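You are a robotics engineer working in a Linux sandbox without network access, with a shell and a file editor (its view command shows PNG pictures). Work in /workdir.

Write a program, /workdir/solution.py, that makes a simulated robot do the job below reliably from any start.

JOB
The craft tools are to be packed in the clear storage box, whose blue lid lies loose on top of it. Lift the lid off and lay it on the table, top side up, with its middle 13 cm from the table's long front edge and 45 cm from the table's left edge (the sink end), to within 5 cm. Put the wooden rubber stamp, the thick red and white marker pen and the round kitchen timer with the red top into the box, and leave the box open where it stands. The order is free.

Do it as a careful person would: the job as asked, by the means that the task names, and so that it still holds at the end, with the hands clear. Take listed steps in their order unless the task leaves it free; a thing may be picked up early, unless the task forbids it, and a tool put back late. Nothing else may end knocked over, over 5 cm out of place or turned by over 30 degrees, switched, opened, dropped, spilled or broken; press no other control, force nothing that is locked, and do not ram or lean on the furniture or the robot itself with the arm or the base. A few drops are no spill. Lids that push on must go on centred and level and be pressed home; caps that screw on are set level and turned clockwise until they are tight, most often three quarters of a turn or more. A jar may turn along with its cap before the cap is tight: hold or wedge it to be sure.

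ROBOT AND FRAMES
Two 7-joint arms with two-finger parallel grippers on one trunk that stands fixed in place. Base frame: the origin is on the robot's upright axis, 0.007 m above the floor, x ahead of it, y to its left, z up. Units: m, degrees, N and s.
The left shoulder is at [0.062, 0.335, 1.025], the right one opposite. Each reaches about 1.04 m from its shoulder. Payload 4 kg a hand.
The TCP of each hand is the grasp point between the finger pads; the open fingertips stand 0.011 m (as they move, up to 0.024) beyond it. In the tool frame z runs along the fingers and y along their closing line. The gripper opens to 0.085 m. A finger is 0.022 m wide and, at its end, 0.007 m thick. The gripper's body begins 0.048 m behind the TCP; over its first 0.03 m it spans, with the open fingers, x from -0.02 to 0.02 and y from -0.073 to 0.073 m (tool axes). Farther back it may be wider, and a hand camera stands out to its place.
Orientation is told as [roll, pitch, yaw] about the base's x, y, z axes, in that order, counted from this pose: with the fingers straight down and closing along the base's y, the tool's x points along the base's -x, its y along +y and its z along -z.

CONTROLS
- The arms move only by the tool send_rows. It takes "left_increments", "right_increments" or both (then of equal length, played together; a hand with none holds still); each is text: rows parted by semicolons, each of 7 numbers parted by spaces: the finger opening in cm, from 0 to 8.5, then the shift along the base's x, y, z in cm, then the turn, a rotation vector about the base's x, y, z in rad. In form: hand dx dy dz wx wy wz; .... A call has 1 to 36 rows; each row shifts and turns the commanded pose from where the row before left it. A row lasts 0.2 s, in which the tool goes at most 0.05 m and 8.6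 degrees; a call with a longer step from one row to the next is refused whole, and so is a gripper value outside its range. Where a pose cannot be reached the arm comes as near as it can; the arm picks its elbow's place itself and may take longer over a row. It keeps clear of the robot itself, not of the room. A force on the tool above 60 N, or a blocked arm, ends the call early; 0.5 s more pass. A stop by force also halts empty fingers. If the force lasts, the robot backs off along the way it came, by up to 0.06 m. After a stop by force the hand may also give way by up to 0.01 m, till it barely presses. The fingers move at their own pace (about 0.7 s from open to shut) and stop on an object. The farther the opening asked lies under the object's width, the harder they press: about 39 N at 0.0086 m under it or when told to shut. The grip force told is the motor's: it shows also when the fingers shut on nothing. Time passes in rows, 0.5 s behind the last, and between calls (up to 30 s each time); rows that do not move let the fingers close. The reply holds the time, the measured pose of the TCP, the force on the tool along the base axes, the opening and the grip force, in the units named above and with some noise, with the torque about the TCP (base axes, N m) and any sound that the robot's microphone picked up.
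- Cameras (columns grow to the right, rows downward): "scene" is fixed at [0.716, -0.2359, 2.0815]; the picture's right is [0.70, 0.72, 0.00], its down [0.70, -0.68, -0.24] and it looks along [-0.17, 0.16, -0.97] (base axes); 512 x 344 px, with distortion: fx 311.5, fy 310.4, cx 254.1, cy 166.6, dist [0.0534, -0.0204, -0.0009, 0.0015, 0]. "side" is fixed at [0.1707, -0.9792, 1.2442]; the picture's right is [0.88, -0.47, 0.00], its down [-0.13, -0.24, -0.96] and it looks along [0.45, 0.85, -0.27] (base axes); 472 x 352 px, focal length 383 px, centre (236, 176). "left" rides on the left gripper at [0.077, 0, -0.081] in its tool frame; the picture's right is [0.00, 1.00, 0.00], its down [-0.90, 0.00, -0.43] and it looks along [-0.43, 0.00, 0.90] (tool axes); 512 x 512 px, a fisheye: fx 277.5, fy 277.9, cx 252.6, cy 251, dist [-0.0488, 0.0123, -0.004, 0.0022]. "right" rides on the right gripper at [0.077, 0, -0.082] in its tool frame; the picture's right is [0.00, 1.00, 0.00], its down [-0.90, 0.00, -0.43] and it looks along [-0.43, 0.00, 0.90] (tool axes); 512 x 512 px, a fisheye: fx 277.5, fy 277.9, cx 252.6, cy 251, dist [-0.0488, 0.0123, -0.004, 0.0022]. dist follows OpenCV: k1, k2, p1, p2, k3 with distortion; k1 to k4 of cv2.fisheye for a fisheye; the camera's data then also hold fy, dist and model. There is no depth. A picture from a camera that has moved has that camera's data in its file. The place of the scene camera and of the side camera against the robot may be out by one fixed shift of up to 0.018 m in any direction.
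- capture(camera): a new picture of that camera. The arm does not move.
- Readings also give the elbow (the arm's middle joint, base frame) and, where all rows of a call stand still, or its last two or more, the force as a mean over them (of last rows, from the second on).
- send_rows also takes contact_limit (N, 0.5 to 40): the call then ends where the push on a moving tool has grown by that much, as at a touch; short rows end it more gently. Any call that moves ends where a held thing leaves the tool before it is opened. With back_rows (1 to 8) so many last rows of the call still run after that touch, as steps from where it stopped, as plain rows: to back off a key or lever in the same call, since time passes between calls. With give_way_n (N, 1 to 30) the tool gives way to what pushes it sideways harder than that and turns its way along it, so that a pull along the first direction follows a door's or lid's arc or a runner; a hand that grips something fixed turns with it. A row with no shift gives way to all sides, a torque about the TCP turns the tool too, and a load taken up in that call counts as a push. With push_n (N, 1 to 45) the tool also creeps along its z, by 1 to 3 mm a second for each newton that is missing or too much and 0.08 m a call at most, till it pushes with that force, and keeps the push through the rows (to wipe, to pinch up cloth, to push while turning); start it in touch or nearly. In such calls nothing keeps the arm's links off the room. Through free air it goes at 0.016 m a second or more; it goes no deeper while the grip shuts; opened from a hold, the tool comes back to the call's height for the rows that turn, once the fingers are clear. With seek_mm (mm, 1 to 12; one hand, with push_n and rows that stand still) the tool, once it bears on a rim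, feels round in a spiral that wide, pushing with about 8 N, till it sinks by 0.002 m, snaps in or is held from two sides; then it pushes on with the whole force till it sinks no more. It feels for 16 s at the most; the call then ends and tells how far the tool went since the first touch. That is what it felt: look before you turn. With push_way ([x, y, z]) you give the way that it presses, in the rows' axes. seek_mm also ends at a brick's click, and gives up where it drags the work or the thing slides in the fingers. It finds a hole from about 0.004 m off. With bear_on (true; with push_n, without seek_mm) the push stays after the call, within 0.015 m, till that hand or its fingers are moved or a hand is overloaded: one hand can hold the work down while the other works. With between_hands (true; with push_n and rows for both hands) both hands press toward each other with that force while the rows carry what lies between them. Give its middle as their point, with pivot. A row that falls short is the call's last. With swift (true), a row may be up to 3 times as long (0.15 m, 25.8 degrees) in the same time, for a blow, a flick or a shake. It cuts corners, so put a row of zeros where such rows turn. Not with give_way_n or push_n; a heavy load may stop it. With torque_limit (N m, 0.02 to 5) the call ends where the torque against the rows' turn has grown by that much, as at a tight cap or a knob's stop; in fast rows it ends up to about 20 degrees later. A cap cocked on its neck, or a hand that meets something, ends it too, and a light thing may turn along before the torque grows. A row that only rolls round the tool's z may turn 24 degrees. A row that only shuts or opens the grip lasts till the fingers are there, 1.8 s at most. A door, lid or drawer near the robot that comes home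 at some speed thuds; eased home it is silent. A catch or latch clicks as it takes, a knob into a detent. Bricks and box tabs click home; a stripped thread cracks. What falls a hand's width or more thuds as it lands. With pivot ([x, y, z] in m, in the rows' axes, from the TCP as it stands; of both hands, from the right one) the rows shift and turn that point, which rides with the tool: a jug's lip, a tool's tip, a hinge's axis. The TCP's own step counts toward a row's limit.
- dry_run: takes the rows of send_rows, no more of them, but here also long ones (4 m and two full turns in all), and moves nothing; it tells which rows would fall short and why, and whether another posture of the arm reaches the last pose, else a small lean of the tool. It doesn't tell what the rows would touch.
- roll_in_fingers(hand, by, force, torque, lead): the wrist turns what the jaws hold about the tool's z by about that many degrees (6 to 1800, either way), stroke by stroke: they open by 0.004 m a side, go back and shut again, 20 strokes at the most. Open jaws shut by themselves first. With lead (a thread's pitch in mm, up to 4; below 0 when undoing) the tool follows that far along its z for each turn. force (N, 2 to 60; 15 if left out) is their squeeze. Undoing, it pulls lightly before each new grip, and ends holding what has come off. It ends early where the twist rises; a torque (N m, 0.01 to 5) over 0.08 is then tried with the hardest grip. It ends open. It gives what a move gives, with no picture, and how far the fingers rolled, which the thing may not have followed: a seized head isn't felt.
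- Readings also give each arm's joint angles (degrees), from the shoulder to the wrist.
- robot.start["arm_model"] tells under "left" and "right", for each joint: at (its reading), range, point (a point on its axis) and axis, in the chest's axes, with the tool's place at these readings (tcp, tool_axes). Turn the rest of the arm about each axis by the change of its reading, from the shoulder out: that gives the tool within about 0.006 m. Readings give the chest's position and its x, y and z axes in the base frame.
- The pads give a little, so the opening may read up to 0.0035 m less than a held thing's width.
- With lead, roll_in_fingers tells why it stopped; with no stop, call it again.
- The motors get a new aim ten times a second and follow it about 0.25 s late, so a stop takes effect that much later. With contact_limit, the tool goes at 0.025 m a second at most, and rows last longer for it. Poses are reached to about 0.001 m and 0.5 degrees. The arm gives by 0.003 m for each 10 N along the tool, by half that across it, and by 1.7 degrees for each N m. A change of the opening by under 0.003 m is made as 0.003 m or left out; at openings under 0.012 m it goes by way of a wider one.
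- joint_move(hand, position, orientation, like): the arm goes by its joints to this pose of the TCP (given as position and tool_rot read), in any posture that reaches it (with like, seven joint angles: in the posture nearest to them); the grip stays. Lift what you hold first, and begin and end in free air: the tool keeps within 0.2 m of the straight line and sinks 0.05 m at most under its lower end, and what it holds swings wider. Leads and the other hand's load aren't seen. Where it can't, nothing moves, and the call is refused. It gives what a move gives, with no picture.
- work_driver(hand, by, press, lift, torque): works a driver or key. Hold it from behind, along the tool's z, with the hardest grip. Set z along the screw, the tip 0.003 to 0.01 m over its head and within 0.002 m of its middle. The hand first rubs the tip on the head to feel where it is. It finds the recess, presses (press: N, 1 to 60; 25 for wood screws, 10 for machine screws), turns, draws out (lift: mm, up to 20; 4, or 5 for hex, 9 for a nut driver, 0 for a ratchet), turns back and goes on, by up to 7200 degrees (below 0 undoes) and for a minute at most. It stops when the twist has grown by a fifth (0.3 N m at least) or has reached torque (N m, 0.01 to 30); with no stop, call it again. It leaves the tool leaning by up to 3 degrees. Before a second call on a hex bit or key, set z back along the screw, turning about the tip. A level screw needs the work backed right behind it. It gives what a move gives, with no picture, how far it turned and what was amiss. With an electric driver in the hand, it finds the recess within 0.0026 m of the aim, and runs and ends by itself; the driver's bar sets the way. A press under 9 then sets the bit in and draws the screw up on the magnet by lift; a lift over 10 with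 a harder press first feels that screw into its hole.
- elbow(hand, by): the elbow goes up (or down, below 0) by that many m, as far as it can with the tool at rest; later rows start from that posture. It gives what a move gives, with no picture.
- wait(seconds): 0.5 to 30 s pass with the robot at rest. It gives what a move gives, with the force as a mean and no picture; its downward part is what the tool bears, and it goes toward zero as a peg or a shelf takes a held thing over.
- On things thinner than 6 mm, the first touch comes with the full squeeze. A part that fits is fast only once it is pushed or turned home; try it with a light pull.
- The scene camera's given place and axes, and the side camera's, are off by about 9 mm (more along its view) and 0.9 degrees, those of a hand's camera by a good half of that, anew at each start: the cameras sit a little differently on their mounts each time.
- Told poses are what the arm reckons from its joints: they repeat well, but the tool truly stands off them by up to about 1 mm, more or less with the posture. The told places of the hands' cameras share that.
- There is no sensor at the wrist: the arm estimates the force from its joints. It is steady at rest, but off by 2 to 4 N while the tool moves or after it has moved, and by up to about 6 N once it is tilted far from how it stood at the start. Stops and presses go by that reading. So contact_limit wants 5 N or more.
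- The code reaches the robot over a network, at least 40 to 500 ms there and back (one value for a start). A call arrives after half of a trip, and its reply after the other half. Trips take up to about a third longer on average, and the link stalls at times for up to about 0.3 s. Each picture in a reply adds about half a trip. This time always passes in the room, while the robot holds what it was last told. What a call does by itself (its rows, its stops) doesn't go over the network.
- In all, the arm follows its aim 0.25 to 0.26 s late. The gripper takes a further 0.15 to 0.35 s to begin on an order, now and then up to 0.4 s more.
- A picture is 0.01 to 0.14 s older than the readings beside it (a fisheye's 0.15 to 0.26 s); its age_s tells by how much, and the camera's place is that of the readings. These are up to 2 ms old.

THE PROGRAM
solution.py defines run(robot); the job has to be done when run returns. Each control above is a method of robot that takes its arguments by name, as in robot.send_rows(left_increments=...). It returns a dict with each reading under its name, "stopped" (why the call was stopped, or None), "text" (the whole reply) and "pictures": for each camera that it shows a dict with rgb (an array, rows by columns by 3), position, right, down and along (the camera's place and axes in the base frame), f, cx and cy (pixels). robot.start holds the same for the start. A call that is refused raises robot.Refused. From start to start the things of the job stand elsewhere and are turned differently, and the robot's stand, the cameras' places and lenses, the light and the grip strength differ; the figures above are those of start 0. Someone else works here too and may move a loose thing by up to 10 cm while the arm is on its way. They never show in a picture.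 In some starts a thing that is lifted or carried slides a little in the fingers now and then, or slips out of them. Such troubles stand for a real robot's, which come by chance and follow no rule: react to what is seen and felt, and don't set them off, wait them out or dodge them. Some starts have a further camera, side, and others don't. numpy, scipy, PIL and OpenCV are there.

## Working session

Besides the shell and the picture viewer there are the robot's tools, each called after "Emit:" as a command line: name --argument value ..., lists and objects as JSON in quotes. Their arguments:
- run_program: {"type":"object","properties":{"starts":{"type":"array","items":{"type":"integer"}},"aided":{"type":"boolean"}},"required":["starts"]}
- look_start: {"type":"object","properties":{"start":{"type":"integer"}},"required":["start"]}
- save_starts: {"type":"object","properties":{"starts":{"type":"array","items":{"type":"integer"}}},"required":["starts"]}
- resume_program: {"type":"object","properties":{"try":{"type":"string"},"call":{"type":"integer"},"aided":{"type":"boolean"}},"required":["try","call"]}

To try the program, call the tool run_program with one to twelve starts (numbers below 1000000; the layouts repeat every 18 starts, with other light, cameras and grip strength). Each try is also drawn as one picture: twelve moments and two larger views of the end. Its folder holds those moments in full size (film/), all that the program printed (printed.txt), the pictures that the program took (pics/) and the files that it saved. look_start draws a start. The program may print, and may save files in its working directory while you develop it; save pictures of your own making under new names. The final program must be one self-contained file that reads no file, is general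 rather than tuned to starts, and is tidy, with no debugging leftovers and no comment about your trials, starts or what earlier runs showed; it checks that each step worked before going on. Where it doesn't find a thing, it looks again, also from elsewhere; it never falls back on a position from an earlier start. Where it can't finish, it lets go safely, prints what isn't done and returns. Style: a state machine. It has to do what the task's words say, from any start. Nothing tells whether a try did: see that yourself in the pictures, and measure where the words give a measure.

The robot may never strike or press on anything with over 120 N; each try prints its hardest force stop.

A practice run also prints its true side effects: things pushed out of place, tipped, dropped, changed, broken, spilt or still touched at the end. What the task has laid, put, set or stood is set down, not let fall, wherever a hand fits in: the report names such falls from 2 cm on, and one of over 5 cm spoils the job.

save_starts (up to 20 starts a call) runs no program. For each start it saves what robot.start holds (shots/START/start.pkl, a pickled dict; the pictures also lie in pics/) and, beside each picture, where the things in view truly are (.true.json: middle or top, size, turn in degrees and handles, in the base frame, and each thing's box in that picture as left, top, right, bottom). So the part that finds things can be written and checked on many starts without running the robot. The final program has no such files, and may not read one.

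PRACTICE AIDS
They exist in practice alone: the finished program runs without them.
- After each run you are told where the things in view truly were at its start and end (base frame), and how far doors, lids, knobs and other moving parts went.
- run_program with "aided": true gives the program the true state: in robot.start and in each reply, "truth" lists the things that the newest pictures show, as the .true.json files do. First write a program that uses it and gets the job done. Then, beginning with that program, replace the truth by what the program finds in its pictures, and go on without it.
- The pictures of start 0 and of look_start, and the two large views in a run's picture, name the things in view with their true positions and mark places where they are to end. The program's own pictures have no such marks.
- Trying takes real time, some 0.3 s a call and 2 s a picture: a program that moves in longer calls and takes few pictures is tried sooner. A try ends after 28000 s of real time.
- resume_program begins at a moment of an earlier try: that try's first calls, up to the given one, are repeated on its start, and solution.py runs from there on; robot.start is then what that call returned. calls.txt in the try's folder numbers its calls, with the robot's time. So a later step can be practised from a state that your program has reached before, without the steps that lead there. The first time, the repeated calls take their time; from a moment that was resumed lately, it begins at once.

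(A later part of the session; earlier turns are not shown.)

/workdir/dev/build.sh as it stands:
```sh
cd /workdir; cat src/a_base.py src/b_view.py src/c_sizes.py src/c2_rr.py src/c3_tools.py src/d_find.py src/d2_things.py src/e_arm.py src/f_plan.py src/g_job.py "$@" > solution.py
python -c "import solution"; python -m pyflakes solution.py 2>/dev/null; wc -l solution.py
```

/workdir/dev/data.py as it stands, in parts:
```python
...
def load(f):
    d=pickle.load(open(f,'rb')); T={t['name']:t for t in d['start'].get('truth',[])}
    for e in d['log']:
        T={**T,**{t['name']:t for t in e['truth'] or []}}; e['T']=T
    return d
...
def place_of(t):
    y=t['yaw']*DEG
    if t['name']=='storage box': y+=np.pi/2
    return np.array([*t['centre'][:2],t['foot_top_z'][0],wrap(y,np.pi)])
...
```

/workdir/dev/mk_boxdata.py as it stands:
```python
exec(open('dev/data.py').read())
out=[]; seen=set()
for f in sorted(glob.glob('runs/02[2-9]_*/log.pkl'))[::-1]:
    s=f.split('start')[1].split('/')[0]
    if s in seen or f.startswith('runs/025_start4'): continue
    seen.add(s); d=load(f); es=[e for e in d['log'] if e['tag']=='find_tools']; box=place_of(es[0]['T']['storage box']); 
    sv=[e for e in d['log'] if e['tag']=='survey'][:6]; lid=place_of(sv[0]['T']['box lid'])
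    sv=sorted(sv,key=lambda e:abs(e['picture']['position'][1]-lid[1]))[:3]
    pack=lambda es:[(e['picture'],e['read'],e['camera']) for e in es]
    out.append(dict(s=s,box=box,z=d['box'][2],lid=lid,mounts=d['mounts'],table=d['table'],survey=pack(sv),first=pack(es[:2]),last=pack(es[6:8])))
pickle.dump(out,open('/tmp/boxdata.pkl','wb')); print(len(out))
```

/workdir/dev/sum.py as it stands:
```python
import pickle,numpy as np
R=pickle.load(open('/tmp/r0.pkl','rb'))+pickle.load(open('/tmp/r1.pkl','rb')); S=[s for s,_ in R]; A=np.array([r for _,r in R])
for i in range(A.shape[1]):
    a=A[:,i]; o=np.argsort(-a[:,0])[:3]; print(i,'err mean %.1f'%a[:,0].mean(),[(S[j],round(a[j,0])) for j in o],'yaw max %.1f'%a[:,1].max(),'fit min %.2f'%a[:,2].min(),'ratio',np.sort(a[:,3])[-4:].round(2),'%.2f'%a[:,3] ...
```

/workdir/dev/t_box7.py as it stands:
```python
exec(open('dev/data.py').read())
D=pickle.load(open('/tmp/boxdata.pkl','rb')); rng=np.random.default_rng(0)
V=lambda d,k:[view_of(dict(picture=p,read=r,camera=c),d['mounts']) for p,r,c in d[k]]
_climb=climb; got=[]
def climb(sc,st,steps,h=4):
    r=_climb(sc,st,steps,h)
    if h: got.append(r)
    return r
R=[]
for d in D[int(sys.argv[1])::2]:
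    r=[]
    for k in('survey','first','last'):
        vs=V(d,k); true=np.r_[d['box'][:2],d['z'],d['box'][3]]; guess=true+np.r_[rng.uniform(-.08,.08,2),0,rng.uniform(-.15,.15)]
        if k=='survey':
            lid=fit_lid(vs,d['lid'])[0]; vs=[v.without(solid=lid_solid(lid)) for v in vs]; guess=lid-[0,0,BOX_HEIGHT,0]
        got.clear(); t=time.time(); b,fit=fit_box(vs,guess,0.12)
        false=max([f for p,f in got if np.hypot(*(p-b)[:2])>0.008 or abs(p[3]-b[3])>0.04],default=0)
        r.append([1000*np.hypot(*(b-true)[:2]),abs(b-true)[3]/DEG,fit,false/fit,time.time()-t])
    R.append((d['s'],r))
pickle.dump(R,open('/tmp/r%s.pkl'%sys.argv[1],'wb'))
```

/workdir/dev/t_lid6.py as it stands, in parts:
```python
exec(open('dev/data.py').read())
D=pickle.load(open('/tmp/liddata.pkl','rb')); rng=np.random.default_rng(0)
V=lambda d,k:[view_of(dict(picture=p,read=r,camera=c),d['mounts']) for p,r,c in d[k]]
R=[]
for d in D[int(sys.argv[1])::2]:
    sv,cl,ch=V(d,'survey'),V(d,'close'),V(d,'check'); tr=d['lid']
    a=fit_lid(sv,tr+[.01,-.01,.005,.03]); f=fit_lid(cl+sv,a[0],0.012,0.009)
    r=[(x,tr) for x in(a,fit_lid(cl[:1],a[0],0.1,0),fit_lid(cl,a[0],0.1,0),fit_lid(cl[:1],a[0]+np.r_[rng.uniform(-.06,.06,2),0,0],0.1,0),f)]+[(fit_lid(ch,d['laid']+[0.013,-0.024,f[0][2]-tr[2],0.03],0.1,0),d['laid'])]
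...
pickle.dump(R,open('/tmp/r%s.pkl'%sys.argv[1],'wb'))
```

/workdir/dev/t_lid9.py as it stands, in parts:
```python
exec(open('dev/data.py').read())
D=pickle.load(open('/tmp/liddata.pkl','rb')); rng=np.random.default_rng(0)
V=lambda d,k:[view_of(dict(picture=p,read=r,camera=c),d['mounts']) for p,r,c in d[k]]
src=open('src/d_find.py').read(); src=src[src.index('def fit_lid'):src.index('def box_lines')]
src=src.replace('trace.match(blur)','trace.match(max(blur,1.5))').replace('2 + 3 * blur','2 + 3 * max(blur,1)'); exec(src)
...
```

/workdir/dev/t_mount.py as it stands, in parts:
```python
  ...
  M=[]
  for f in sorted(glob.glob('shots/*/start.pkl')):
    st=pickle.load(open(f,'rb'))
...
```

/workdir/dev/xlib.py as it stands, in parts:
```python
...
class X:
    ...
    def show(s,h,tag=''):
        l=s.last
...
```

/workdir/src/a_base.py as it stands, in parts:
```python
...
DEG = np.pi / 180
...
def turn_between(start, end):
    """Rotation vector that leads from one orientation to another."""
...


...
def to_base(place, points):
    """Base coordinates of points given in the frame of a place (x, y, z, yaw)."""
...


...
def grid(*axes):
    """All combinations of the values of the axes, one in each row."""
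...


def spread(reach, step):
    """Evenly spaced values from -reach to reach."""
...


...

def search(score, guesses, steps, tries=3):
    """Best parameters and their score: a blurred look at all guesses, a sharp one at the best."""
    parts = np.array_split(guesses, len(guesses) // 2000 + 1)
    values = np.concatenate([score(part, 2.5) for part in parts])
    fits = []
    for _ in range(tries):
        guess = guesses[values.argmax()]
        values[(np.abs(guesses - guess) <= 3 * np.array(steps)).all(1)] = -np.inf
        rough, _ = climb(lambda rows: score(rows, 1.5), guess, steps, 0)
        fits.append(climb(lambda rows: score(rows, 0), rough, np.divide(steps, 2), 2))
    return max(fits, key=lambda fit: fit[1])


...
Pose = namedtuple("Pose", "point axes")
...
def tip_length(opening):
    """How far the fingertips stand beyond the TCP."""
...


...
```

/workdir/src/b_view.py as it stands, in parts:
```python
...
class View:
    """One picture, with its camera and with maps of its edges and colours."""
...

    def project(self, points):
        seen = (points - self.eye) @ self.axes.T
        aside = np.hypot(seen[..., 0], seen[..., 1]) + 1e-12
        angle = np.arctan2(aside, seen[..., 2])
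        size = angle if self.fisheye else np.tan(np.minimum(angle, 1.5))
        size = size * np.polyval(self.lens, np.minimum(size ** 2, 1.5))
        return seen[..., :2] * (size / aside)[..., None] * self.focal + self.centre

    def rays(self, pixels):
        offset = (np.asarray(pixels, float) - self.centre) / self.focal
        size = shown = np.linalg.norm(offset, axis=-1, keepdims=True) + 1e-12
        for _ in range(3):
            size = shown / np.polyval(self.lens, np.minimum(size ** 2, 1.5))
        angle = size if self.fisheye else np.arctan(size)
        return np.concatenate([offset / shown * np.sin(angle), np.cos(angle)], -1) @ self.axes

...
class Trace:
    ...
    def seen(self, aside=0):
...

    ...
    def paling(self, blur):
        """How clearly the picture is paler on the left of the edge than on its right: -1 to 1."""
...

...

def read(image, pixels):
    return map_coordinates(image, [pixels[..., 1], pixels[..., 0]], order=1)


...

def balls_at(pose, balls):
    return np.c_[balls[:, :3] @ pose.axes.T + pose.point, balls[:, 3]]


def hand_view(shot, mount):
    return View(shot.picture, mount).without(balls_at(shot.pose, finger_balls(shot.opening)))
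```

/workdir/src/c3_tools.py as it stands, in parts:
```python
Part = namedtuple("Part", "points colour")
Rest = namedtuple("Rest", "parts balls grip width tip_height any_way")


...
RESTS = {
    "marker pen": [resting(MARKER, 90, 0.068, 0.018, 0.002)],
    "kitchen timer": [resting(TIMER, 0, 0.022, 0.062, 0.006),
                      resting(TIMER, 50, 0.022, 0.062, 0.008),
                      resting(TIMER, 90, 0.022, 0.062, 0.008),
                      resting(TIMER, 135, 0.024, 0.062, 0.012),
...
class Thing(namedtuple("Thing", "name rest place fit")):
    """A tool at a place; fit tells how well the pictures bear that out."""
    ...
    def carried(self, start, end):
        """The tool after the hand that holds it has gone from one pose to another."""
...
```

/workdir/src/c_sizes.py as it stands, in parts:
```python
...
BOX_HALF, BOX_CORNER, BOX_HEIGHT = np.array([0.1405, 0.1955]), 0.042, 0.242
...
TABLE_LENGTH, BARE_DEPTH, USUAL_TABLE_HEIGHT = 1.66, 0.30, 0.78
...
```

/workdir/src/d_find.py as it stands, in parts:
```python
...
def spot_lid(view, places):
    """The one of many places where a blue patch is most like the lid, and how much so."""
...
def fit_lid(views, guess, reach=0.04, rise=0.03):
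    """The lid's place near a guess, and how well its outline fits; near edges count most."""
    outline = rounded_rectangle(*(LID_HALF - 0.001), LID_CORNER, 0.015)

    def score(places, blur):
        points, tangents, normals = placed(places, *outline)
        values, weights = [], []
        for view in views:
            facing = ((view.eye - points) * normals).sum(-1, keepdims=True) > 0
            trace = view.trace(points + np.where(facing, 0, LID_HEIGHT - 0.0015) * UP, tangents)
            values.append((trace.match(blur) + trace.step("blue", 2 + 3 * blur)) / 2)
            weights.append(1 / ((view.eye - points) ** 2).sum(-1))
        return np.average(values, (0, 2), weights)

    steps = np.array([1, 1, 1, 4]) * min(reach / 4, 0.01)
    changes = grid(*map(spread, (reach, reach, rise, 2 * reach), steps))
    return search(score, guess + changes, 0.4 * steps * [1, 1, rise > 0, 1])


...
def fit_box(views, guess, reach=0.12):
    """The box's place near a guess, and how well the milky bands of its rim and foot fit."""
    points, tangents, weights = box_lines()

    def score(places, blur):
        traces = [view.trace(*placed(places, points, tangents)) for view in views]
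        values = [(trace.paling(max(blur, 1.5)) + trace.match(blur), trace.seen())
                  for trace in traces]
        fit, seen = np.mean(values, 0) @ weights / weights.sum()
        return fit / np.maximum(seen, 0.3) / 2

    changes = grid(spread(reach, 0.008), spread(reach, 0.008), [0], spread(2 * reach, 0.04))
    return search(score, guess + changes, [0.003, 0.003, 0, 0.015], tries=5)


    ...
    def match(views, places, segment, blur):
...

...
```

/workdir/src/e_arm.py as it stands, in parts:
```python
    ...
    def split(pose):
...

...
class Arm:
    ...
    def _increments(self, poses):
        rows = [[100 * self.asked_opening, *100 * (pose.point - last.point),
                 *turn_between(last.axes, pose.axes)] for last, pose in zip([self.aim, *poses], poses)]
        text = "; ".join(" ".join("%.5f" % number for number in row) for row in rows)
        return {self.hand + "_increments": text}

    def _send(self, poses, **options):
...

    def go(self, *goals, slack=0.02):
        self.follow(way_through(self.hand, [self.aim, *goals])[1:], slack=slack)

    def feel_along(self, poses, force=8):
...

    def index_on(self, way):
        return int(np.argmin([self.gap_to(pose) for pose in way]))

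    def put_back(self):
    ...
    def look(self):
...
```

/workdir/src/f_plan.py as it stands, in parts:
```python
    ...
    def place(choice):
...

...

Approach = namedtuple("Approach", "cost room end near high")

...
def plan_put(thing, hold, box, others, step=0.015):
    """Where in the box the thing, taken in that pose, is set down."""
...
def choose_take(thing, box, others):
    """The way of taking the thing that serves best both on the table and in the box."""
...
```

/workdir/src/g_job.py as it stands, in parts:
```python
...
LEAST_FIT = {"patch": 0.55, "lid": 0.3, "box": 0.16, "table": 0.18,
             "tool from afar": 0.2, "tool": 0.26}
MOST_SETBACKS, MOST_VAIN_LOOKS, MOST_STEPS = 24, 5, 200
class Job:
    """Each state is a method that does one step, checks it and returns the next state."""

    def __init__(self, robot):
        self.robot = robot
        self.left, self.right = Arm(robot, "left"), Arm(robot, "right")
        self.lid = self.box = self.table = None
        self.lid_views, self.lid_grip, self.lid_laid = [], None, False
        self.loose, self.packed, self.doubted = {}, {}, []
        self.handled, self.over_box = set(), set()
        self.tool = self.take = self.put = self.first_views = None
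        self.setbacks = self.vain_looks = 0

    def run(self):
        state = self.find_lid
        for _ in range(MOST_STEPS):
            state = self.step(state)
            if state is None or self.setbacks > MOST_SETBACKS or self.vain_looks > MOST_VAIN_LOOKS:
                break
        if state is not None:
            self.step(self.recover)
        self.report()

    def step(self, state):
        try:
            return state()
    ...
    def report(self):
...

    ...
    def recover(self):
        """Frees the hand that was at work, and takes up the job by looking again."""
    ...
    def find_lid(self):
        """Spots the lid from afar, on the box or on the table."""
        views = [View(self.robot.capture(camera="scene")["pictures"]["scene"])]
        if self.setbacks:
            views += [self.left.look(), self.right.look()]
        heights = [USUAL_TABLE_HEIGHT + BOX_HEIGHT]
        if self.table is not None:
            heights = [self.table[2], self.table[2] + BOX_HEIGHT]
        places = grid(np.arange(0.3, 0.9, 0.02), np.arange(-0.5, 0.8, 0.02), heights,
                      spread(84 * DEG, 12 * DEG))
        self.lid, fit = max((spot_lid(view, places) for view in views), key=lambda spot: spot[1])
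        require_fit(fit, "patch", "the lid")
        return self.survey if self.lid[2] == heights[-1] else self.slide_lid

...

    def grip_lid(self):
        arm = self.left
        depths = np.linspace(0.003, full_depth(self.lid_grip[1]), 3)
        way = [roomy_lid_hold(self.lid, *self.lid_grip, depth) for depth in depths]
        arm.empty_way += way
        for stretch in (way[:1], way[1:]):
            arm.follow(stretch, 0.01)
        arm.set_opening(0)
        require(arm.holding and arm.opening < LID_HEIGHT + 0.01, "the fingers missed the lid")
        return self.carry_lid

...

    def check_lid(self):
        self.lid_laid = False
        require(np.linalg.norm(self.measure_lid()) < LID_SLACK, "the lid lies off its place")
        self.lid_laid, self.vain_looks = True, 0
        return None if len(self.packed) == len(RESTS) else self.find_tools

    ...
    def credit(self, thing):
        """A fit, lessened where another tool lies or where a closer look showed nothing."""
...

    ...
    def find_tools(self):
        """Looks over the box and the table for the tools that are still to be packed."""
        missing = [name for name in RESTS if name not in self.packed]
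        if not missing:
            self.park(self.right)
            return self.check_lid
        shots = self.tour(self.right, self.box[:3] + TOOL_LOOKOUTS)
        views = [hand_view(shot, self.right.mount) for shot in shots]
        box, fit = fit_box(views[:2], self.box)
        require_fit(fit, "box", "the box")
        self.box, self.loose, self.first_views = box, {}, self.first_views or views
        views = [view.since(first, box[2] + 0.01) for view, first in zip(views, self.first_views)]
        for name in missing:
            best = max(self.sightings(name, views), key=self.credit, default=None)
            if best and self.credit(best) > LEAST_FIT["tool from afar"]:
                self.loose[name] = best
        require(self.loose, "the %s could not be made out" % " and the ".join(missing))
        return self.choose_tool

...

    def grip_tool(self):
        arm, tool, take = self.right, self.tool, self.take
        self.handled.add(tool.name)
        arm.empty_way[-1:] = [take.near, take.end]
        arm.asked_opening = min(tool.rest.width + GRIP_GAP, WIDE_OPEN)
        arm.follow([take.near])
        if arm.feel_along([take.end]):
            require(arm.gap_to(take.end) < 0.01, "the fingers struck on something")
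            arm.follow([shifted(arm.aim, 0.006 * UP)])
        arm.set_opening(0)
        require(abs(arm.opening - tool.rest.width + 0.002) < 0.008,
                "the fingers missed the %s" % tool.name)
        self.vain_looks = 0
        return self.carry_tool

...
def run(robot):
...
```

```bash
cd /workdir && python - <<'E'
p='src/a_base.py'; s=open(p).read()
s=s.replace("def search(score, guesses, steps, tries=3):","def search(score, guesses, steps, tries=3, least_blur=0):")
s=s.replace("        fits.append(climb(lambda rows: score(rows, 0), rough","        fits.append(climb(lambda rows: score(rows, least_blur), rough")
open(p,'w').write(s)
p='src/d_find.py'; s=open(p).read()
s=s.replace('trace.step("blue", 2 + 3 * blur)','trace.step("blue", 3.5 * blur)')
s=s.replace("0.4 * steps * [1, 1, rise > 0, 1])","0.4 * steps * [1, 1, rise > 0, 1], least_blur=1.5)")
s=s.replace('''        values = [(trace.paling(max(blur, 1.5)) + trace.match(blur), trace.seen())
                  for trace in traces]
''','''        values = [(trace.paling(blur) + trace.match(blur), trace.seen()) for trace in traces]
''')
s=s.replace("[0.003, 0.003, 0, 0.015], tries=5)","[0.003, 0.003, 0, 0.015], tries=5, least_blur=1.5)")
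open(p,'w').write(s)
E
(python dev/t_lid6.py 0 & python dev/t_lid6.py 1; wait); python dev/sum.py; python dev/mk_boxdata.py; (python dev/t_box7.py 0 & python dev/t_box7.py 1; wait); python dev/sum.py
```

```text
0 err mean 1.3 [('42', 3), ('1804', 3), ('1812', 2)] yaw max 0.8 fit min 0.56 ratio [3.5 4.  4.  5.5] 1.38 [1.09803922]
1 err mean 2.0 [('90002', 4), ('2', 4), ('13', 4)] yaw max 1.4 fit min 0.49 ratio [3.5 4.  4.  5.5] 1.38 [1.08823529]
2 err mean 2.7 [('13', 9), ('90002', 7), ('2', 7)] yaw max 2.9 fit min 0.47 ratio [3.5 4.  4.  5.5] 1.38 [2.21568627]
3 err mean 1.9 [('90002', 4), ('2', 4), ('13', 4)] yaw max 1.5 fit min 0.49 ratio [3.5 4.  4.  5.5] 1.38 [1.01508266]
4 err mean 1.1 [('38', 2), ('2', 2), ('42', 2)] yaw max 1.7 fit min 0.54 ratio [1.5  1.65 1.7  1.75] 0.56 [0.71862745]
5 err mean 3.4 [('90001', 14), ('6', 9), ('2', 8)] yaw max 1.0 fit min 0.58 ratio [1.5  1.65 1.7  1.75] 0.56 [1.48039216]
51
0 err mean 2.0 [('90000', 5), ('45', 5), ('13', 4)] yaw max 1.6 fit min 0.29 ratio [0.82 0.83 0.9  0.92] 0.50 [3.4870292]
1 err mean 3.0 [('42', 6), ('1808', 6), ('2', 6)] yaw max 1.1 fit min 0.35 ratio [0.68 0.69 0.73 0.76] 0.59 [2.28340951]
2 err mean 2.9 [('2', 6), ('42', 6), ('5', 5)] yaw max 1.0 fit min 0.37 ratio [0.66 0.66 0.66 0.74] 0.60 [2.27307244]
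```

```bash
cd /workdir && grep "STATE reach_tool\|STATE grip_tool\|candidates\|SETBACK" runs/027_start1814/trace.txt | cut -c1-190; echo; for d in runs/02[467]_*; do echo -n "${d#runs/*start}:"; grep -m1 "> candidates \['rub" $d/trace.txt | python -c "
import sys,re,numpy as np
s=sys.stdin.read(); c=[(np.array(a.split(),float),float(b)) for a,b in re.findall(r'r0 \[([^]]*)\] (-?[\d.]+)',s)]
print('%.2f/%.2f'%(c[0][1],max([f for p,f in c if np.hypot(*(p-c[0][0])[:2])>0.03],default=0)),end='  ')"; done
```

```text
   > candidates ['mar r0 [ 0.568 -0.434  0.775  6.147] 0.49', 'mar r0 [ 0.527 -0.428  0.775  3.028] 0.32', 'mar r0 [ 0.65  -0.205  0.775  1.718] 0.07'] 30.2s
   > candidates ['kit r0 [ 0.675 -0.242  0.775  0.   ] 0.45', 'kit r0 [ 0.675 -0.242  0.775  0.   ] 0.45', 'kit r0 [ 0.544 -0.258  0.775  0.   ] 0.09'] 4.8s
   > candidates ['rub r0 [ 0.542 -0.254  0.775  1.2  ] 0.27', 'rub r0 [ 0.845 -0.445  0.775 -0.065] 0.20', 'rub r0 [ 0.554 -0.446  0.775  0.12 ] 0.20'] 27.8s
STATE reach_tool kit r0 [ 0.675 -0.242  0.775  0.   ] 0.45 
STATE grip_tool kit r0 [ 0.677 -0.241  0.775  0.   ] 0.48 
SETBACK
   > candidates ['mar r0 [ 0.568 -0.434  0.775  6.147] 0.50', 'mar r0 [ 0.527 -0.428  0.775  3.017] 0.30', 'mar r0 [ 0.68  -0.13   0.775  4.74 ] 0.08'] 5.2s
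   > fallen_candidates ['mar r0 [ 0.68  -0.131  0.775  4.74 ] 0.07', 'mar r0 [ 0.68  -0.13   0.775  4.74 ] 0.07', 'mar r0 [ 0.68  -0.13   0.775  4.74 ] 0.07'] 5.9s
   > candidates ['kit r0 [ 0.657 -0.175  0.775  0.   ] 0.65', 'kit r0 [ 0.656 -0.175  0.775  0.   ] 0.65', 'kit r0 [ 0.551 -0.26   0.775  0.   ] 0.09'] 1.0s
   > fallen_candidates ['kit r0 [ 0.657 -0.175  0.775  0.   ] 0.65', 'kit r0 [ 0.657 -0.175  0.775  0.   ] 0.65', 'kit r0 [ 0.656 -0.175  0.775  0.   ] 0.65'] 27.3s
   > candidates ['rub r0 [ 0.507 -0.465  0.775  1.484] 0.21', 'rub r0 [ 0.547 -0.257  0.775  1.353] 0.18', 'rub r0 [ 0.885 -0.718  0.775  1.538] 0.15'] 25.8s
   > fallen_candidates ['rub r1 [ 0.668 -0.212  0.775  5.049] 0.11', 'rub r1 [ 0.668 -0.212  0.775  5.049] 0.11', 'rub r1 [ 0.668 -0.212  0.775  5.049] 0.11'] 44.0s
STATE reach_tool kit r0 [ 0.657 -0.175  0.775  0.   ] 0.65 
STATE grip_tool kit r0 [ 0.659 -0.174  0.775  0.   ] 0.44 
   > candidates ['mar r0 [ 0.568 -0.434  0.775 -0.136] 0.51', 'mar r0 [ 0.527 -0.429  0.775  3.034] 0.30', 'mar r0 [ 0.505 -0.292  0.775  0.825] 0.06'] 3.9s
   > candidates ['rub r0 [ 0.543 -0.254  0.775  1.189] 0.24', 'rub r0 [ 0.555 -0.447  0.775  0.109] 0.21', 'rub r0 [ 0.547 -0.256  0.775  1.342] 0.18'] 6.0s
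STATE reach_tool rub r0 [ 0.543 -0.254  0.775  1.189] 0.24 
STATE grip_tool rub r0 [ 0.545 -0.253  0.775  1.178] 0.59 
   > candidates ['mar r0 [ 0.568 -0.433  0.775  6.147] 0.50', 'mar r0 [ 0.527 -0.428  0.775  3.028] 0.32'] 2.2s
STATE reach_tool mar r0 [ 0.568 -0.433  0.775  6.147] 0.50 
STATE grip_tool mar r0 [ 0.569 -0.431  0.775  6.141] 0.54 

15:0.41/0.00  24:0.46/0.00  30:0.44/0.22  37:0.47/0.29  42:0.45/0.21  43:0.42/0.26  44:0.33/0.18  45:0.32/0.16  1800:0.33/0.14  1801:0.42/0.20  1802:0.38/0.19  1803:0.39/0.18  1804:0.50/0.22  1805:0.51/0.00  1806:0.47/0.18  1807:0.46/0.23  1808:0.33/0.00  1809:0.40/0.27  1810:0.38/0.18  1811:0.47/0.00  1812:0.40/0.00  1813:0.49/0.32  1814:0.27/0.20  1815:0.37/0.00  1816:0.43/0.16  1817:0.55/0.19  90000:0.52/0.20  90001:0.50/0.28  90002:0.29/0.14  90003:0.38/0.20  90004:0.49/0.19  90005:0.57/0.19  
```

```bash
cd /workdir && python - <<'E'
p='src/g_job.py'; s=open(p).read()
s=s.replace('''self.credit(best) > LEAST_FIT["tool from afar"]:''','''self.credit(best) > LEAST_FIT["tool from afar"] - 0.02 * self.vain_looks:''')
open(p,'w').write(s)
E
cat > dev/stands.py <<'E'
import glob,json,pickle,collections
S=collections.defaultdict(dict)
for f in glob.glob('shots/*/**/*.true.json',recursive=True):
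    s=int(f.split('/')[1]); d=json.load(open(f)); d=d if isinstance(d,list) else d.get('things',d)
    for t in d:
        if t['name']=='storage box': S[s%18][s]=t
for f in glob.glob('runs/0[23][0-9]_*/trace.txt'):
    s=int(f.split('start')[1].split('/')[0])
    if s not in S[s%18]:
        for t in pickle.load(open(f.replace('trace.txt','log.pkl'),'rb'))['start'].get('truth',[]):
            if t['name']=='storage box': S[s%18][s]=t
for k in sorted(S):
    c=collections.Counter('(%.2f %.2f %.0f)'%(round(t['centre'][0]+1e-4,2),t['centre'][1]+1e-4,t['yaw']) for t in S[k].values()); print(k,dict(c))
E
python dev/stands.py
```

```text
0 {'(0.64 0.04 -87)': 5}
1 {'(0.55 -0.12 -98)': 5}
2 {'(0.58 0.05 89)': 5}
3 {'(0.63 0.02 -87)': 5}
4 {'(0.61 0.02 82)': 5}
5 {'(0.59 0.04 -92)': 6}
6 {'(0.60 -0.05 84)': 4}
7 {'(0.65 0.02 -89)': 4}
8 {'(0.56 -0.05 77)': 3, '(0.66 -0.01 77)': 1}
9 {'(0.63 0.06 -85)': 3, '(0.47 0.09 -85)': 1}
10 {'(0.60 0.08 -79)': 3}
11 {'(0.58 0.15 98)': 3}
12 {'(0.59 0.11 85)': 3}
13 {'(0.59 -0.08 -96)': 3}
14 {'(0.66 0.16 89)': 4}
15 {'(0.56 0.11 -86)': 8, '(0.46 0.10 -86)': 3}
16 {'(0.63 0.11 -83)': 3}
17 {'(0.56 -0.02 94)': 2, '(0.46 0.07 94)': 1}
```

Emit:
save_starts --starts '[540000,540001,540002,540003,540004,540005,540006,540007,540008,540009,540010,540011,540012,540013,540014,540015,540016,540017,540028,540029]'

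```text
shots/540000: start.pkl, pics/000_scene.true.json, pics/000_right.true.json, pics/000_left.true.json, pics/000_side.true.json
shots/540001: start.pkl, pics/000_scene.true.json, pics/000_right.true.json, pics/000_left.true.json, pics/000_side.true.json
shots/540002: start.pkl, pics/000_scene.true.json, pics/000_right.true.json, pics/000_left.true.json, pics/000_side.true.json
shots/540003: start.pkl, pics/000_scene.true.json, pics/000_right.true.json, pics/000_left.true.json, pics/000_side.true.json
shots/540004: start.pkl, pics/000_scene.true.json, pics/000_right.true.json, pics/000_left.true.json, pics/000_side.true.json
shots/540005: start.pkl, pics/000_scene.true.json, pics/000_right.true.json, pics/000_left.true.json, pics/000_side.true.json
shots/540006: start.pkl, pics/000_scene.true.json, pics/000_right.true.json, pics/000_left.true.json, pics/000_side.true.json
shots/540007: start.pkl, pics/000_scene.true.json, pics/000_right.true.json, pics/000_left.true.json, pics/000_side.true.json
shots/540008: start.pkl, pics/000_scene.true.json, pics/000_right.true.json, pics/000_left.true.json, pics/000_side.true.json
shots/540009: start.pkl, pics/000_scene.true.json, pics/000_right.true.json, pics/000_left.true.json, pics/000_side.true.json
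shots/540010: start.pkl, pics/000_scene.true.json, pics/000_right.true.json, pics/000_left.true.json, pics/000_side.true.json
shots/540011: start.pkl, pics/000_scene.true.json, pics/000_right.true.json, pics/000_left.true.json, pics/000_side.true.json
shots/540012: start.pkl, pics/000_scene.true.json, pics/000_right.true.json, pics/000_left.true.json, pics/000_side.true.json
shots/540013: start.pkl, pics/000_scene.true.json, pics/000_right.true.json, pics/000_left.true.json, pics/000_side.true.json
shots/540014: start.pkl, pics/000_scene.true.json, pics/000_right.true.json, pics/000_left.true.json, pics/000_side.true.json
shots/540015: start.pkl, pics/000_scene.true.json, pics/000_right.true.json, pics/000_left.true.json, pics/000_side.true.json
shots/540016: start.pkl, pics/000_scene.true.json, pics/000_right.true.json, pics/000_left.true.json, pics/000_side.true.json
shots/540017: start.pkl, pics/000_scene.true.json, pics/000_right.true.json, pics/000_left.true.json, pics/000_side.true.json
shots/540028: start.pkl, pics/000_scene.true.json, pics/000_right.true.json, pics/000_left.true.json, pics/000_side.true.json
shots/540029: start.pkl, pics/000_scene.true.json, pics/000_right.true.json, pics/000_left.true.json, pics/000_side.true.json
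```

```bash
cd /workdir && python dev/stands.py | grep "," ; cat > dev/t_stand.py <<'E'
exec(open('dev/data.py').read())
import json
def truth(s):
    T={}
    for f in glob.glob('shots/%d/**/*.true.json'%s,recursive=True):
        d=json.load(open(f)); d=d if isinstance(d,list) else d.get('things',d)
        for t in d: T[t['name']]=t
    return T
rng=np.random.default_rng(int(sys.argv[1]))
for s in list(range(18))[int(sys.argv[1])%2::2]:
  for dx,dy in((0.06,0.0),(0.03,0.08),(0.03,-0.08)):
    T=truth(s); off=np.array([dx,dy,0,0])
    box=place_of(T['storage box'])+off; loose={n:Thing(n,RESTS[n][0],place_of(T[n])+off,1) for n in RESTS}; packed=[]; out=[]; bad=False
    while loose:
        plans=[]
        for tool in sorted(loose.values(),key=lambda t:-t.place[1]):
            others=[o for o in loose.values() if o is not tool]
            take=choose_take(tool,box,others+packed); plans+=[(tool,take)] if take else []
            if take and take.room>0.012: break
        if not plans: out.append('NOPLAN '+str([(n,t.place.round(2).tolist()) for n,t in loose.items()])); bad=True; break
        tool,take=max(plans,key=lambda p:p[1].room); del loose[tool.name]
        put=plan_put(tool,take.end,box,packed); bad|=min(take.room,put.room)<0.008
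        out.append('%s%d take %2.0f put %2.0f lean %2.0f'%(tool.name[:3],len(plans),1000*take.room,1000*put.room,np.degrees(np.arccos(-take.end.axes[2,2]))))
        packed.append(tool.carried(take.end,put.end))
    if bad: print('%2d'%s,box[:2].round(2).tolist(),' | '.join(out),flush=True)
E
(python dev/t_stand.py 0 > /tmp/o0 & python dev/t_stand.py 1 > /tmp/o1; wait; cat /tmp/o0 /tmp/o1 | sort -n)
cat > dev/t_spot.py <<'E'
exec(open('dev/data.py').read())
import json
o=[]
for f in sorted(glob.glob('shots/*/start.pkl')):
    st=pickle.load(open(f,'rb')); v=View(st['pictures']['scene']); T={t['name']:t for t in (lambda d:d if isinstance(d,list) else d['things'])(json.load(open(f.replace('start.pkl','pics/000_scene.true.json'))))}
    places = grid(np.arange(0.3, 0.9, 0.02), np.arange(-0.5, 0.8, 0.02), [USUAL_TABLE_HEIGHT + BOX_HEIGHT], spread(84 * DEG, 12 * DEG))
    p,fit=spot_lid(v,places); o.append((round(fit,2),round(1000*np.hypot(*(p[:2]-T['box lid']['centre'][:2]))),f.split('/')[1]))
print(sorted(o)[:6],sorted(o,key=lambda x:-x[1])[:4],len(o))
E
python dev/t_spot.py
```

```text
8 {'(0.56 -0.05 77)': 4, '(0.66 -0.01 77)': 1}
9 {'(0.63 0.06 -85)': 4, '(0.47 0.09 -85)': 1}
15 {'(0.56 0.11 -86)': 8, '(0.46 0.10 -86)': 4}
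17 {'(0.56 -0.02 94)': 3, '(0.46 0.07 94)': 1}
11 [0.61, 0.23] kit1 take 23 put 29 lean 20 | rub1 take 18 put 29 lean 31 | mar1 take 227 put  3 lean 30
11 [0.64, 0.15] kit1 take 23 put 26 lean 20 | rub1 take 38 put 29 lean 20 | mar1 take 227 put  1 lean 30
14 [0.69, 0.08] kit1 take 73 put 36 lean 10 | rub1 take 124 put 27 lean 20 | mar1 take 260 put  4 lean 17
14 [0.69, 0.24] kit1 take 43 put 26 lean 30 | rub1 take 120 put 16 lean 21 | mar1 take 273 put -1 lean 33
14 [0.72, 0.16] kit1 take 55 put 36 lean 20 | rub1 take 116 put 17 lean 31 | mar1 take 299 put -1 lean 12
16 [0.66, 0.19] kit1 take 19 put 31 lean 21 | rub1 take 45 put 38 lean 31 | mar1 take 157 put -2 lean 20
[(np.float32(0.71), 22, '87'), (np.float32(0.76), 8, '1005'), (np.float32(0.81), 7, '540006'), (np.float32(0.84), 16, '17'), (np.float32(0.86), 21, '123'), (np.float32(0.86), 35, '26')] [(np.float32(0.95), 41, '141'), (np.float32(0.9), 40, '159'), (np.float32(0.98), 40, '69'), (np.float32(0.98), 38, '14')] 66
```

```bash
cd /workdir && bash dev/build.sh && awk 'length>100{print FILENAME": "FNR": "$0}' src/*.py; python - <<'E'
import re,ast
s=open('/workdir/solution.py').read(); t=ast.parse(s)
names=set()
for n in ast.walk(t):
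    if isinstance(n,(ast.FunctionDef,ast.ClassDef)): names.add(n.name)
    elif isinstance(n,ast.Name) and isinstance(n.ctx,ast.Store): names.add(n.id)
    elif isinstance(n,ast.arg): names.add(n.arg)
print([n for n in names if len(re.findall(r'\b%s\b'%n,s))<2])
print([n.name for n in ast.walk(t) if isinstance(n,ast.FunctionDef) and not ast.get_docstring(n) and n.end_lineno-n.lineno>3])
print(re.findall(r'\n\n\n\n.*',s))
E
tail -c 200 solution.py | cat -A | tail -5
```

```text
1531 solution.py
src/e_arm.py: 85:                  *turn_between(last.axes, pose.axes)] for last, pose in zip([self.aim, *poses], poses)]
src/f_plan.py: 153:     return Pose(to_base(thing.place, rest.grip) + (beyond - tip_length(rest.width)) * axes[:, 2], axes)
[]
['__init__', 'project', 'rays', 'score', 'score', 'score', 'match', '__init__', '_increments', 'cost', 'cost', 'ways', '__init__', 'run', 'step', 'report', 'grip_lid', 'check_lid', 'grip_tool']
[]
    require(fit > LEAST_FIT[kind], "%s could not be made out" % what)$
$
$
def run(robot):$
    Job(robot).run()$
```

```bash
cd /workdir && python - <<'E'
def sub(p,*pairs):
    s=open(p).read()
    for a,b in pairs:
        assert s.count(a)==1,(p,a,s.count(a)); s=s.replace(a,b)
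    open(p,'w').write(s)
sub('src/e_arm.py',('''        rows = [[100 * self.asked_opening, *100 * (pose.point - last.point),
                 *turn_between(last.axes, pose.axes)] for last, pose in zip([self.aim, *poses], poses)]
        text = "; ".join(" ".join("%.5f" % number for number in row) for row in rows)
        return {self.hand + "_increments": text}
''','''        """The rows that lead from the present aim through the poses, as a named argument."""
        rows = []
        for last, pose in zip([self.aim, *poses], poses):
            lengths = 100 * np.r_[self.asked_opening, pose.point - last.point]
            numbers = np.r_[lengths, turn_between(last.axes, pose.axes)]
            rows.append(" ".join("%.5f" % number for number in numbers))
        return {self.hand + "_increments": "; ".join(rows)}
'''),
('''    def go(self, *goals, slack=0.02):
''','''    def go(self, *goals, slack=0.02):
        """Goes to poses with the fingers down."""
'''),
('''    def index_on(self, way):
''','''    def index_on(self, way):
        """Which pose of a way the hand is nearest to."""
'''))
sub('src/f_plan.py',('''    return Pose(to_base(thing.place, rest.grip) + (beyond - tip_length(rest.width)) * axes[:, 2], axes)
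''','''    depth = beyond - tip_length(rest.width)
    return Pose(to_base(thing.place, rest.grip) + depth * axes[:, 2], axes)
'''))
sub('src/b_view.py',('''    def project(self, points):
''','''    def project(self, points):
        """The pixels at which points show."""
'''),('''    def rays(self, pixels):
''','''    def rays(self, pixels):
        """The directions in which pixels look."""
'''),('''def read(image, pixels):
''','''def read(image, pixels):
    """The values of an image at, or between, its pixels; 0 outside it."""
'''),('''def balls_at(pose, balls):
''','''def balls_at(pose, balls):
    """Balls (x, y, z, radius) given in the frame of a pose, in the base frame."""
'''),('''def hand_view(shot, mount):
''','''def hand_view(shot, mount):
    """What a hand's camera shows beside its own fingers."""
'''))
sub('src/c3_tools.py',('''Rest = namedtuple("Rest", "parts balls grip width tip_height any_way")
''','''
# A shape at rest: the point at which it is gripped, its width there, how far above the
# ground the fingertips then are, and whether they may close on it from any side.
Rest = namedtuple("Rest", "parts balls grip width tip_height any_way")
'''))
sub('src/f_plan.py',('''Approach = namedtuple(''','''# A way down for the right hand, from high over near to its end, and the least room on it.
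Approach = namedtuple('''))
sub('src/g_job.py',('''    def run(self):
        state = self.find_lid
        for _ in range(MOST_STEPS):
            state = self.step(state)
            if state is None or self.setbacks > MOST_SETBACKS or self.vain_looks > MOST_VAIN_LOOKS:
                break
        if state is not None:
            self.step(self.recover)
        self.report()

    def step(self, state):
''','''    def work(self):
        """Goes from state to state till the job is done; frees the hands if it has to give up."""
        state = self.find_lid
        for _ in range(MOST_STEPS):
            state = self.step(state)
            if state is None:
                return
            if self.setbacks > MOST_SETBACKS or self.vain_looks > MOST_VAIN_LOOKS:
                break
        self.step(self.recover)

    def step(self, state):
        """Runs one state; a setback leads to recover."""
'''),('''    Job(robot).run()
''','''    job = Job(robot)
    job.work()
    job.report()
'''),('''    def grip_lid(self):
''','''    def grip_lid(self):
        """Slides the open fingers over the lid's edge and shuts them."""
'''),('''    def check_lid(self):
''','''    def check_lid(self):
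        """Sees that the lid lies at its place: once it is laid, and again at the end."""
'''),('''    def grip_tool(self):
''','''    def grip_tool(self):
        """Feels its way down round the tool and shuts the fingers on it."""
'''),
('''    """Each state is a method that does one step, checks it and returns the next state."""
''','''    """Each state is a method that does one step, checks it and returns the next state.

    The lid:    find_lid, survey, reach_lid, draw_lid, grip_lid, carry_lid, leave_lid, check_lid
    Each tool:  find_tools, choose_tool, reach_tool, grip_tool, carry_tool, set_tool_down
    Setbacks:   recover, then find_lid (with slide_lid for a lid on the table) or find_tools
    """
'''))
E
bash dev/build.sh && awk 'length>100{print FILENAME": "FNR": "$0}' src/*.py; bash dev/build.sh dev/spy.py
```

```text
1558 solution.py
1602 solution.py
```

Emit:
run_program --starts '[90006,90007,90008,90009,90010,90011,90012,90013,90014,90015,90016,90017]' --aided true

```text
start 90006: the program ran to its end; ended at 0 s after 0 calls; force stops 0; side effects: none; picture: runs/029_start90006/film.png
truly, at the start (base frame, m): box lid middle [0.618, -0.053, 1.037], turned 174.0 degrees; kitchen timer middle [0.664, -0.611, 0.8], turned -91.0 degrees; storage box middle [0.598, -0.051, 0.904], turned 84.0 degrees; rubber stamp middle [0.544, -0.33, 0.822], turned 155.0 degrees; marker pen middle [0.537, -0.541, 0.792], turned -172.0 degrees; plywood blank middle [0.607, -0.044, 0.817], turned 87.0 degrees; plywood blank middle [0.602, -0.051, 0.805], turned 84.0 degrees
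truly, at the end (base frame, m): box lid middle [0.618, -0.053, 1.037], turned 174.0 degrees; kitchen timer middle [0.664, -0.611, 0.8], turned -91.0 degrees; storage box middle [0.598, -0.051, 0.904], turned 84.0 degrees; rubber stamp middle [0.544, -0.33, 0.822], turned 155.0 degrees; marker pen middle [0.537, -0.541, 0.792], turned -172.0 degrees; plywood blank middle [0.607, -0.044, 0.817], turned 87.0 degrees; plywood blank middle [0.602, -0.051, 0.805], turned 84.0 degrees
Traceback (most recent call last):
  File "solution.py", line 1598, in run
    try: j.run()
         ^^^^^
AttributeError: 'SpyJob' object has no attribute 'run'

start 90007: the program ran to its end; ended at 0 s after 0 calls; force stops 0; side effects: none; picture: runs/029_start90007/film.png
truly, at the start (base frame, m): box lid middle [0.627, 0.022, 1.028], turned 1.0 degrees; kitchen timer middle [0.728, -0.337, 0.791], turned 90.0 degrees; storage box middle [0.647, 0.023, 0.895], turned -89.0 degrees; rubber stamp middle [0.552, -0.519, 0.813], turned 89.0 degrees; marker pen middle [0.64, -0.44, 0.783], turned 6.0 degrees
truly, at the end (base frame, m): box lid middle [0.627, 0.022, 1.028], turned 1.0 degrees; kitchen timer middle [0.728, -0.337, 0.791], turned 90.0 degrees; storage box middle [0.647, 0.023, 0.895], turned -89.0 degrees; rubber stamp middle [0.552, -0.519, 0.813], turned 89.0 degrees; marker pen middle [0.64, -0.44, 0.783], turned 6.0 degrees
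Traceback (most recent call last):
  File "solution.py", line 1598, in run
    try: j.run()
         ^^^^^
AttributeError: 'SpyJob' object has no attribute 'run'

start 90008: the program ran to its end; ended at 0 s after 0 calls; force stops 0; side effects: none; picture: runs/029_start90008/film.png
truly, at the start (base frame, m): box lid middle [0.576, -0.054, 1.036], turned 167.0 degrees; kitchen timer middle [0.56, -0.437, 0.8], turned 158.0 degrees; storage box middle [0.556, -0.05, 0.904], turned 77.0 degrees; rubber stamp middle [0.458, -0.577, 0.822], turned 135.0 degrees; marker pen middle [0.45, -0.354, 0.792], turned -99.0 degrees; plywood blank middle [0.566, -0.044, 0.817], turned 80.0 degrees; plywood blank middle [0.56, -0.051, 0.805], turned 77.0 degrees; plywood blank middle [0.555, -0.057, 0.793], turned 74.0 degrees
truly, at the end (base frame, m): box lid middle [0.576, -0.054, 1.036], turned 167.0 degrees; kitchen timer middle [0.56, -0.437, 0.8], turned 158.0 degrees; storage box middle [0.556, -0.05, 0.904], turned 77.0 degrees; rubber stamp middle [0.458, -0.577, 0.822], turned 135.0 degrees; marker pen middle [0.45, -0.354, 0.792], turned -99.0 degrees; plywood blank middle [0.566, -0.044, 0.817], turned 80.0 degrees; plywood blank middle [0.56, -0.051, 0.805], turned 77.0 degrees; plywood blank middle [0.555, -0.057, 0.793], turned 74.0 degrees
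Traceback (most recent call last):
  File "solution.py", line 1598, in run
    try: j.run()
         ^^^^^
AttributeError: 'SpyJob' object has no attribute 'run'

start 90009: the program ran to its end; ended at 0 s after 0 calls; force stops 0; side effects: none; picture: runs/029_start90009/film.png
truly, at the start (base frame, m): box lid middle [0.605, 0.057, 1.025], turned 5.0 degrees; kitchen timer middle [0.663, -0.211, 0.788], turned 107.0 degrees; storage box middle [0.625, 0.059, 0.892], turned -85.0 degrees; rubber stamp middle [0.764, -0.267, 0.81], turned 145.0 degrees; marker pen middle [0.758, -0.578, 0.78], turned 92.0 degrees
truly, at the end (base frame, m): box lid middle [0.605, 0.057, 1.025], turned 5.0 degrees; kitchen timer middle [0.663, -0.211, 0.788], turned 107.0 degrees; storage box middle [0.625, 0.059, 0.892], turned -85.0 degrees; rubber stamp middle [0.764, -0.267, 0.81], turned 145.0 degrees; marker pen middle [0.758, -0.578, 0.78], turned 92.0 degrees
Traceback (most recent call last):
  File "solution.py", line 1598, in run
    try: j.run()
         ^^^^^
AttributeError: 'SpyJob' object has no attribute 'run'

start 90010: the program ran to its end; ended at 0 s after 0 calls; force stops 0; side effects: none; picture: runs/029_start90010/film.png
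truly, at the start (base frame, m): box lid middle [0.578, 0.078, 1.033], turned 11.0 degrees; kitchen timer middle [0.692, -0.19, 0.797], turned 9.0 degrees; storage box middle [0.598, 0.081, 0.901], turned -79.0 degrees; rubber stamp middle [0.719, -0.423, 0.819], turned 179.0 degrees; marker pen middle [0.724, -0.337, 0.789], turned 156.0 degrees
truly, at the end (base frame, m): box lid middle [0.578, 0.078, 1.033], turned 11.0 degrees; kitchen timer middle [0.692, -0.19, 0.797], turned 9.0 degrees; storage box middle [0.598, 0.081, 0.901], turned -79.0 degrees; rubber stamp middle [0.719, -0.423, 0.819], turned 179.0 degrees; marker pen middle [0.724, -0.337, 0.789], turned 156.0 degrees
Traceback (most recent call last):
  File "solution.py", line 1598, in run
    try: j.run()
         ^^^^^
AttributeError: 'SpyJob' object has no attribute 'run'

start 90011: the program ran to its end; ended at 0 s after 0 calls; force stops 0; side effects: none; picture: runs/029_start90011/film.png
truly, at the start (base frame, m): box lid middle [0.6, 0.157, 1.038], turned -172.0 degrees; kitchen timer middle [0.676, -0.104, 0.801], turned 62.0 degrees; storage box middle [0.58, 0.154, 0.905], turned 98.0 degrees; rubber stamp middle [0.516, -0.104, 0.823], turned 147.0 degrees; marker pen middle [0.507, -0.49, 0.793], turned -71.0 degrees
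truly, at the end (base frame, m): box lid middle [0.6, 0.157, 1.038], turned -172.0 degrees; kitchen timer middle [0.676, -0.104, 0.801], turned 62.0 degrees; storage box middle [0.58, 0.154, 0.905], turned 98.0 degrees; rubber stamp middle [0.516, -0.104, 0.823], turned 147.0 degrees; marker pen middle [0.507, -0.49, 0.793], turned -71.0 degrees
Traceback (most recent call last):
  File "solution.py", line 1598, in run
    try: j.run()
         ^^^^^
AttributeError: 'SpyJob' object has no attribute 'run'

start 90012: the program ran to its end; ended at 0 s after 0 calls; force stops 0; side effects: none; picture: runs/029_start90012/film.png
truly, at the start (base frame, m): box lid middle [0.606, 0.105, 1.035], turned 175.0 degrees; wooden table leaf top [0.586, 0.15, 0.781], turned -86.0 degrees; kitchen timer middle [0.667, -0.453, 0.799], turned 94.0 degrees; storage box middle [0.586, 0.107, 0.902], turned 85.0 degrees; rubber stamp middle [0.72, -0.21, 0.82], turned 11.0 degrees; marker pen middle [0.742, -0.374, 0.79], turned -91.0 degrees
truly, at the end (base frame, m): box lid middle [0.606, 0.105, 1.035], turned 175.0 degrees; wooden table leaf top [0.586, 0.15, 0.781], turned -86.0 degrees; kitchen timer middle [0.667, -0.453, 0.799], turned 94.0 degrees; storage box middle [0.586, 0.107, 0.902], turned 85.0 degrees; rubber stamp middle [0.72, -0.21, 0.82], turned 11.0 degrees; marker pen middle [0.742, -0.374, 0.79], turned -91.0 degrees
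Traceback (most recent call last):
  File "solution.py", line 1598, in run
    try: j.run()
         ^^^^^
AttributeError: 'SpyJob' object has no attribute 'run'

start 90013: the program ran to its end; ended at 0 s after 0 calls; force stops 0; side effects: none; picture: runs/029_start90013/film.png
truly, at the start (base frame, m): box lid middle [0.565, -0.078, 1.036], turned -6.0 degrees; kitchen timer middle [0.61, -0.394, 0.799], turned -92.0 degrees; storage box middle [0.585, -0.08, 0.903], turned -96.0 degrees; rubber stamp middle [0.634, -0.501, 0.821], turned 96.0 degrees; marker pen middle [0.53, -0.376, 0.791], turned -114.0 degrees
truly, at the end (base frame, m): box lid middle [0.565, -0.078, 1.036], turned -6.0 degrees; kitchen timer middle [0.61, -0.394, 0.799], turned -92.0 degrees; storage box middle [0.585, -0.08, 0.903], turned -96.0 degrees; rubber stamp middle [0.634, -0.501, 0.821], turned 96.0 degrees; marker pen middle [0.53, -0.376, 0.791], turned -114.0 degrees
Traceback (most recent call last):
  File "solution.py", line 1598, in run
    try: j.run()
         ^^^^^
AttributeError: 'SpyJob' object has no attribute 'run'

start 90014: the program ran to its end; ended at 0 s after 0 calls; force stops 0; side effects: none; picture: runs/029_start90014/film.png
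truly, at the start (base frame, m): box lid middle [0.682, 0.157, 1.032], turned 179.0 degrees; wooden table leaf top [0.648, 0.136, 0.779], turned -88.0 degrees; kitchen timer middle [0.679, -0.239, 0.796], turned -14.0 degrees; storage box middle [0.662, 0.158, 0.9], turned 89.0 degrees; rubber stamp middle [0.546, -0.25, 0.818], turned -113.0 degrees; marker pen middle [0.571, -0.43, 0.788], turned -8.0 degrees
truly, at the end (base frame, m): box lid middle [0.682, 0.157, 1.032], turned 179.0 degrees; wooden table leaf top [0.648, 0.136, 0.779], turned -88.0 degrees; kitchen timer middle [0.679, -0.239, 0.796], turned -14.0 degrees; storage box middle [0.662, 0.158, 0.9], turned 89.0 degrees; rubber stamp middle [0.546, -0.25, 0.818], turned -113.0 degrees; marker pen middle [0.571, -0.43, 0.788], turned -8.0 degrees
Traceback (most recent call last):
  File "solution.py", line 1598, in run
    try: j.run()
         ^^^^^
AttributeError: 'SpyJob' object has no attribute 'run'

start 90015: the program ran to its end; ended at 0 s after 0 calls; force stops 0; side effects: none; picture: runs/029_start90015/film.png
truly, at the start (base frame, m): box lid middle [0.541, 0.108, 1.023], turned 4.0 degrees; kitchen timer middle [0.709, -0.391, 0.787], turned -110.0 degrees; storage box middle [0.561, 0.11, 0.891], turned -86.0 degrees; rubber stamp middle [0.705, -0.156, 0.809], turned 78.0 degrees; marker pen middle [0.512, -0.363, 0.779], turned -91.0 degrees; plywood blank middle [0.553, 0.101, 0.804], turned -83.0 degrees
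truly, at the end (base frame, m): box lid middle [0.541, 0.108, 1.023], turned 4.0 degrees; kitchen timer middle [0.709, -0.391, 0.787], turned -110.0 degrees; storage box middle [0.561, 0.11, 0.891], turned -86.0 degrees; rubber stamp middle [0.705, -0.156, 0.809], turned 78.0 degrees; marker pen middle [0.512, -0.363, 0.779], turned -91.0 degrees; plywood blank middle [0.553, 0.101, 0.804], turned -83.0 degrees
Traceback (most recent call last):
  File "solution.py", line 1598, in run
    try: j.run()
         ^^^^^
AttributeError: 'SpyJob' object has no attribute 'run'

start 90016: the program ran to its end; ended at 0 s after 0 calls; force stops 0; side effects: none; picture: runs/029_start90016/film.png
truly, at the start (base frame, m): box lid middle [0.61, 0.105, 1.041], turned 7.0 degrees; kitchen timer middle [0.731, -0.139, 0.805], turned -9.0 degrees; storage box middle [0.63, 0.108, 0.908], turned -83.0 degrees; rubber stamp middle [0.517, -0.171, 0.826], turned 78.0 degrees; marker pen middle [0.748, -0.298, 0.796], turned 69.0 degrees
truly, at the end (base frame, m): box lid middle [0.61, 0.105, 1.041], turned 7.0 degrees; kitchen timer middle [0.731, -0.139, 0.805], turned -9.0 degrees; storage box middle [0.63, 0.108, 0.908], turned -83.0 degrees; rubber stamp middle [0.517, -0.171, 0.826], turned 78.0 degrees; marker pen middle [0.748, -0.298, 0.796], turned 69.0 degrees
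Traceback (most recent call last):
  File "solution.py", line 1598, in run
    try: j.run()
         ^^^^^
AttributeError: 'SpyJob' object has no attribute 'run'

start 90017: the program ran to its end; ended at 0 s after 0 calls; force stops 0; side effects: none; picture: runs/029_start90017/film.png
truly, at the start (base frame, m): box lid middle [0.481, 0.074, 1.04], turned -176.0 degrees; kitchen timer middle [0.477, -0.395, 0.804], turned 106.0 degrees; storage box middle [0.461, 0.072, 0.907], turned 94.0 degrees; rubber stamp middle [0.47, -0.308, 0.825], turned 45.0 degrees; marker pen middle [0.588, -0.463, 0.795], turned 40.0 degrees; plywood blank middle [0.469, 0.081, 0.82], turned 97.0 degrees; plywood blank middle [0.465, 0.073, 0.808], turned 94.0 degrees; plywood blank middle [0.462, 0.064, 0.796], turned 91.0 degrees
truly, at the end (base frame, m): box lid middle [0.481, 0.074, 1.04], turned -176.0 degrees; kitchen timer middle [0.477, -0.395, 0.804], turned 106.0 degrees; storage box middle [0.461, 0.072, 0.907], turned 94.0 degrees; rubber stamp middle [0.47, -0.308, 0.825], turned 45.0 degrees; marker pen middle [0.588, -0.463, 0.795], turned 40.0 degrees; plywood blank middle [0.469, 0.081, 0.82], turned 97.0 degrees; plywood blank middle [0.465, 0.073, 0.808], turned 94.0 degrees; plywood blank middle [0.462, 0.064, 0.796], turned 91.0 degrees
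Traceback (most recent call last):
  File "solution.py", line 1598, in run
    try: j.run()
         ^^^^^
AttributeError: 'SpyJob' object has no attribute 'run'
```

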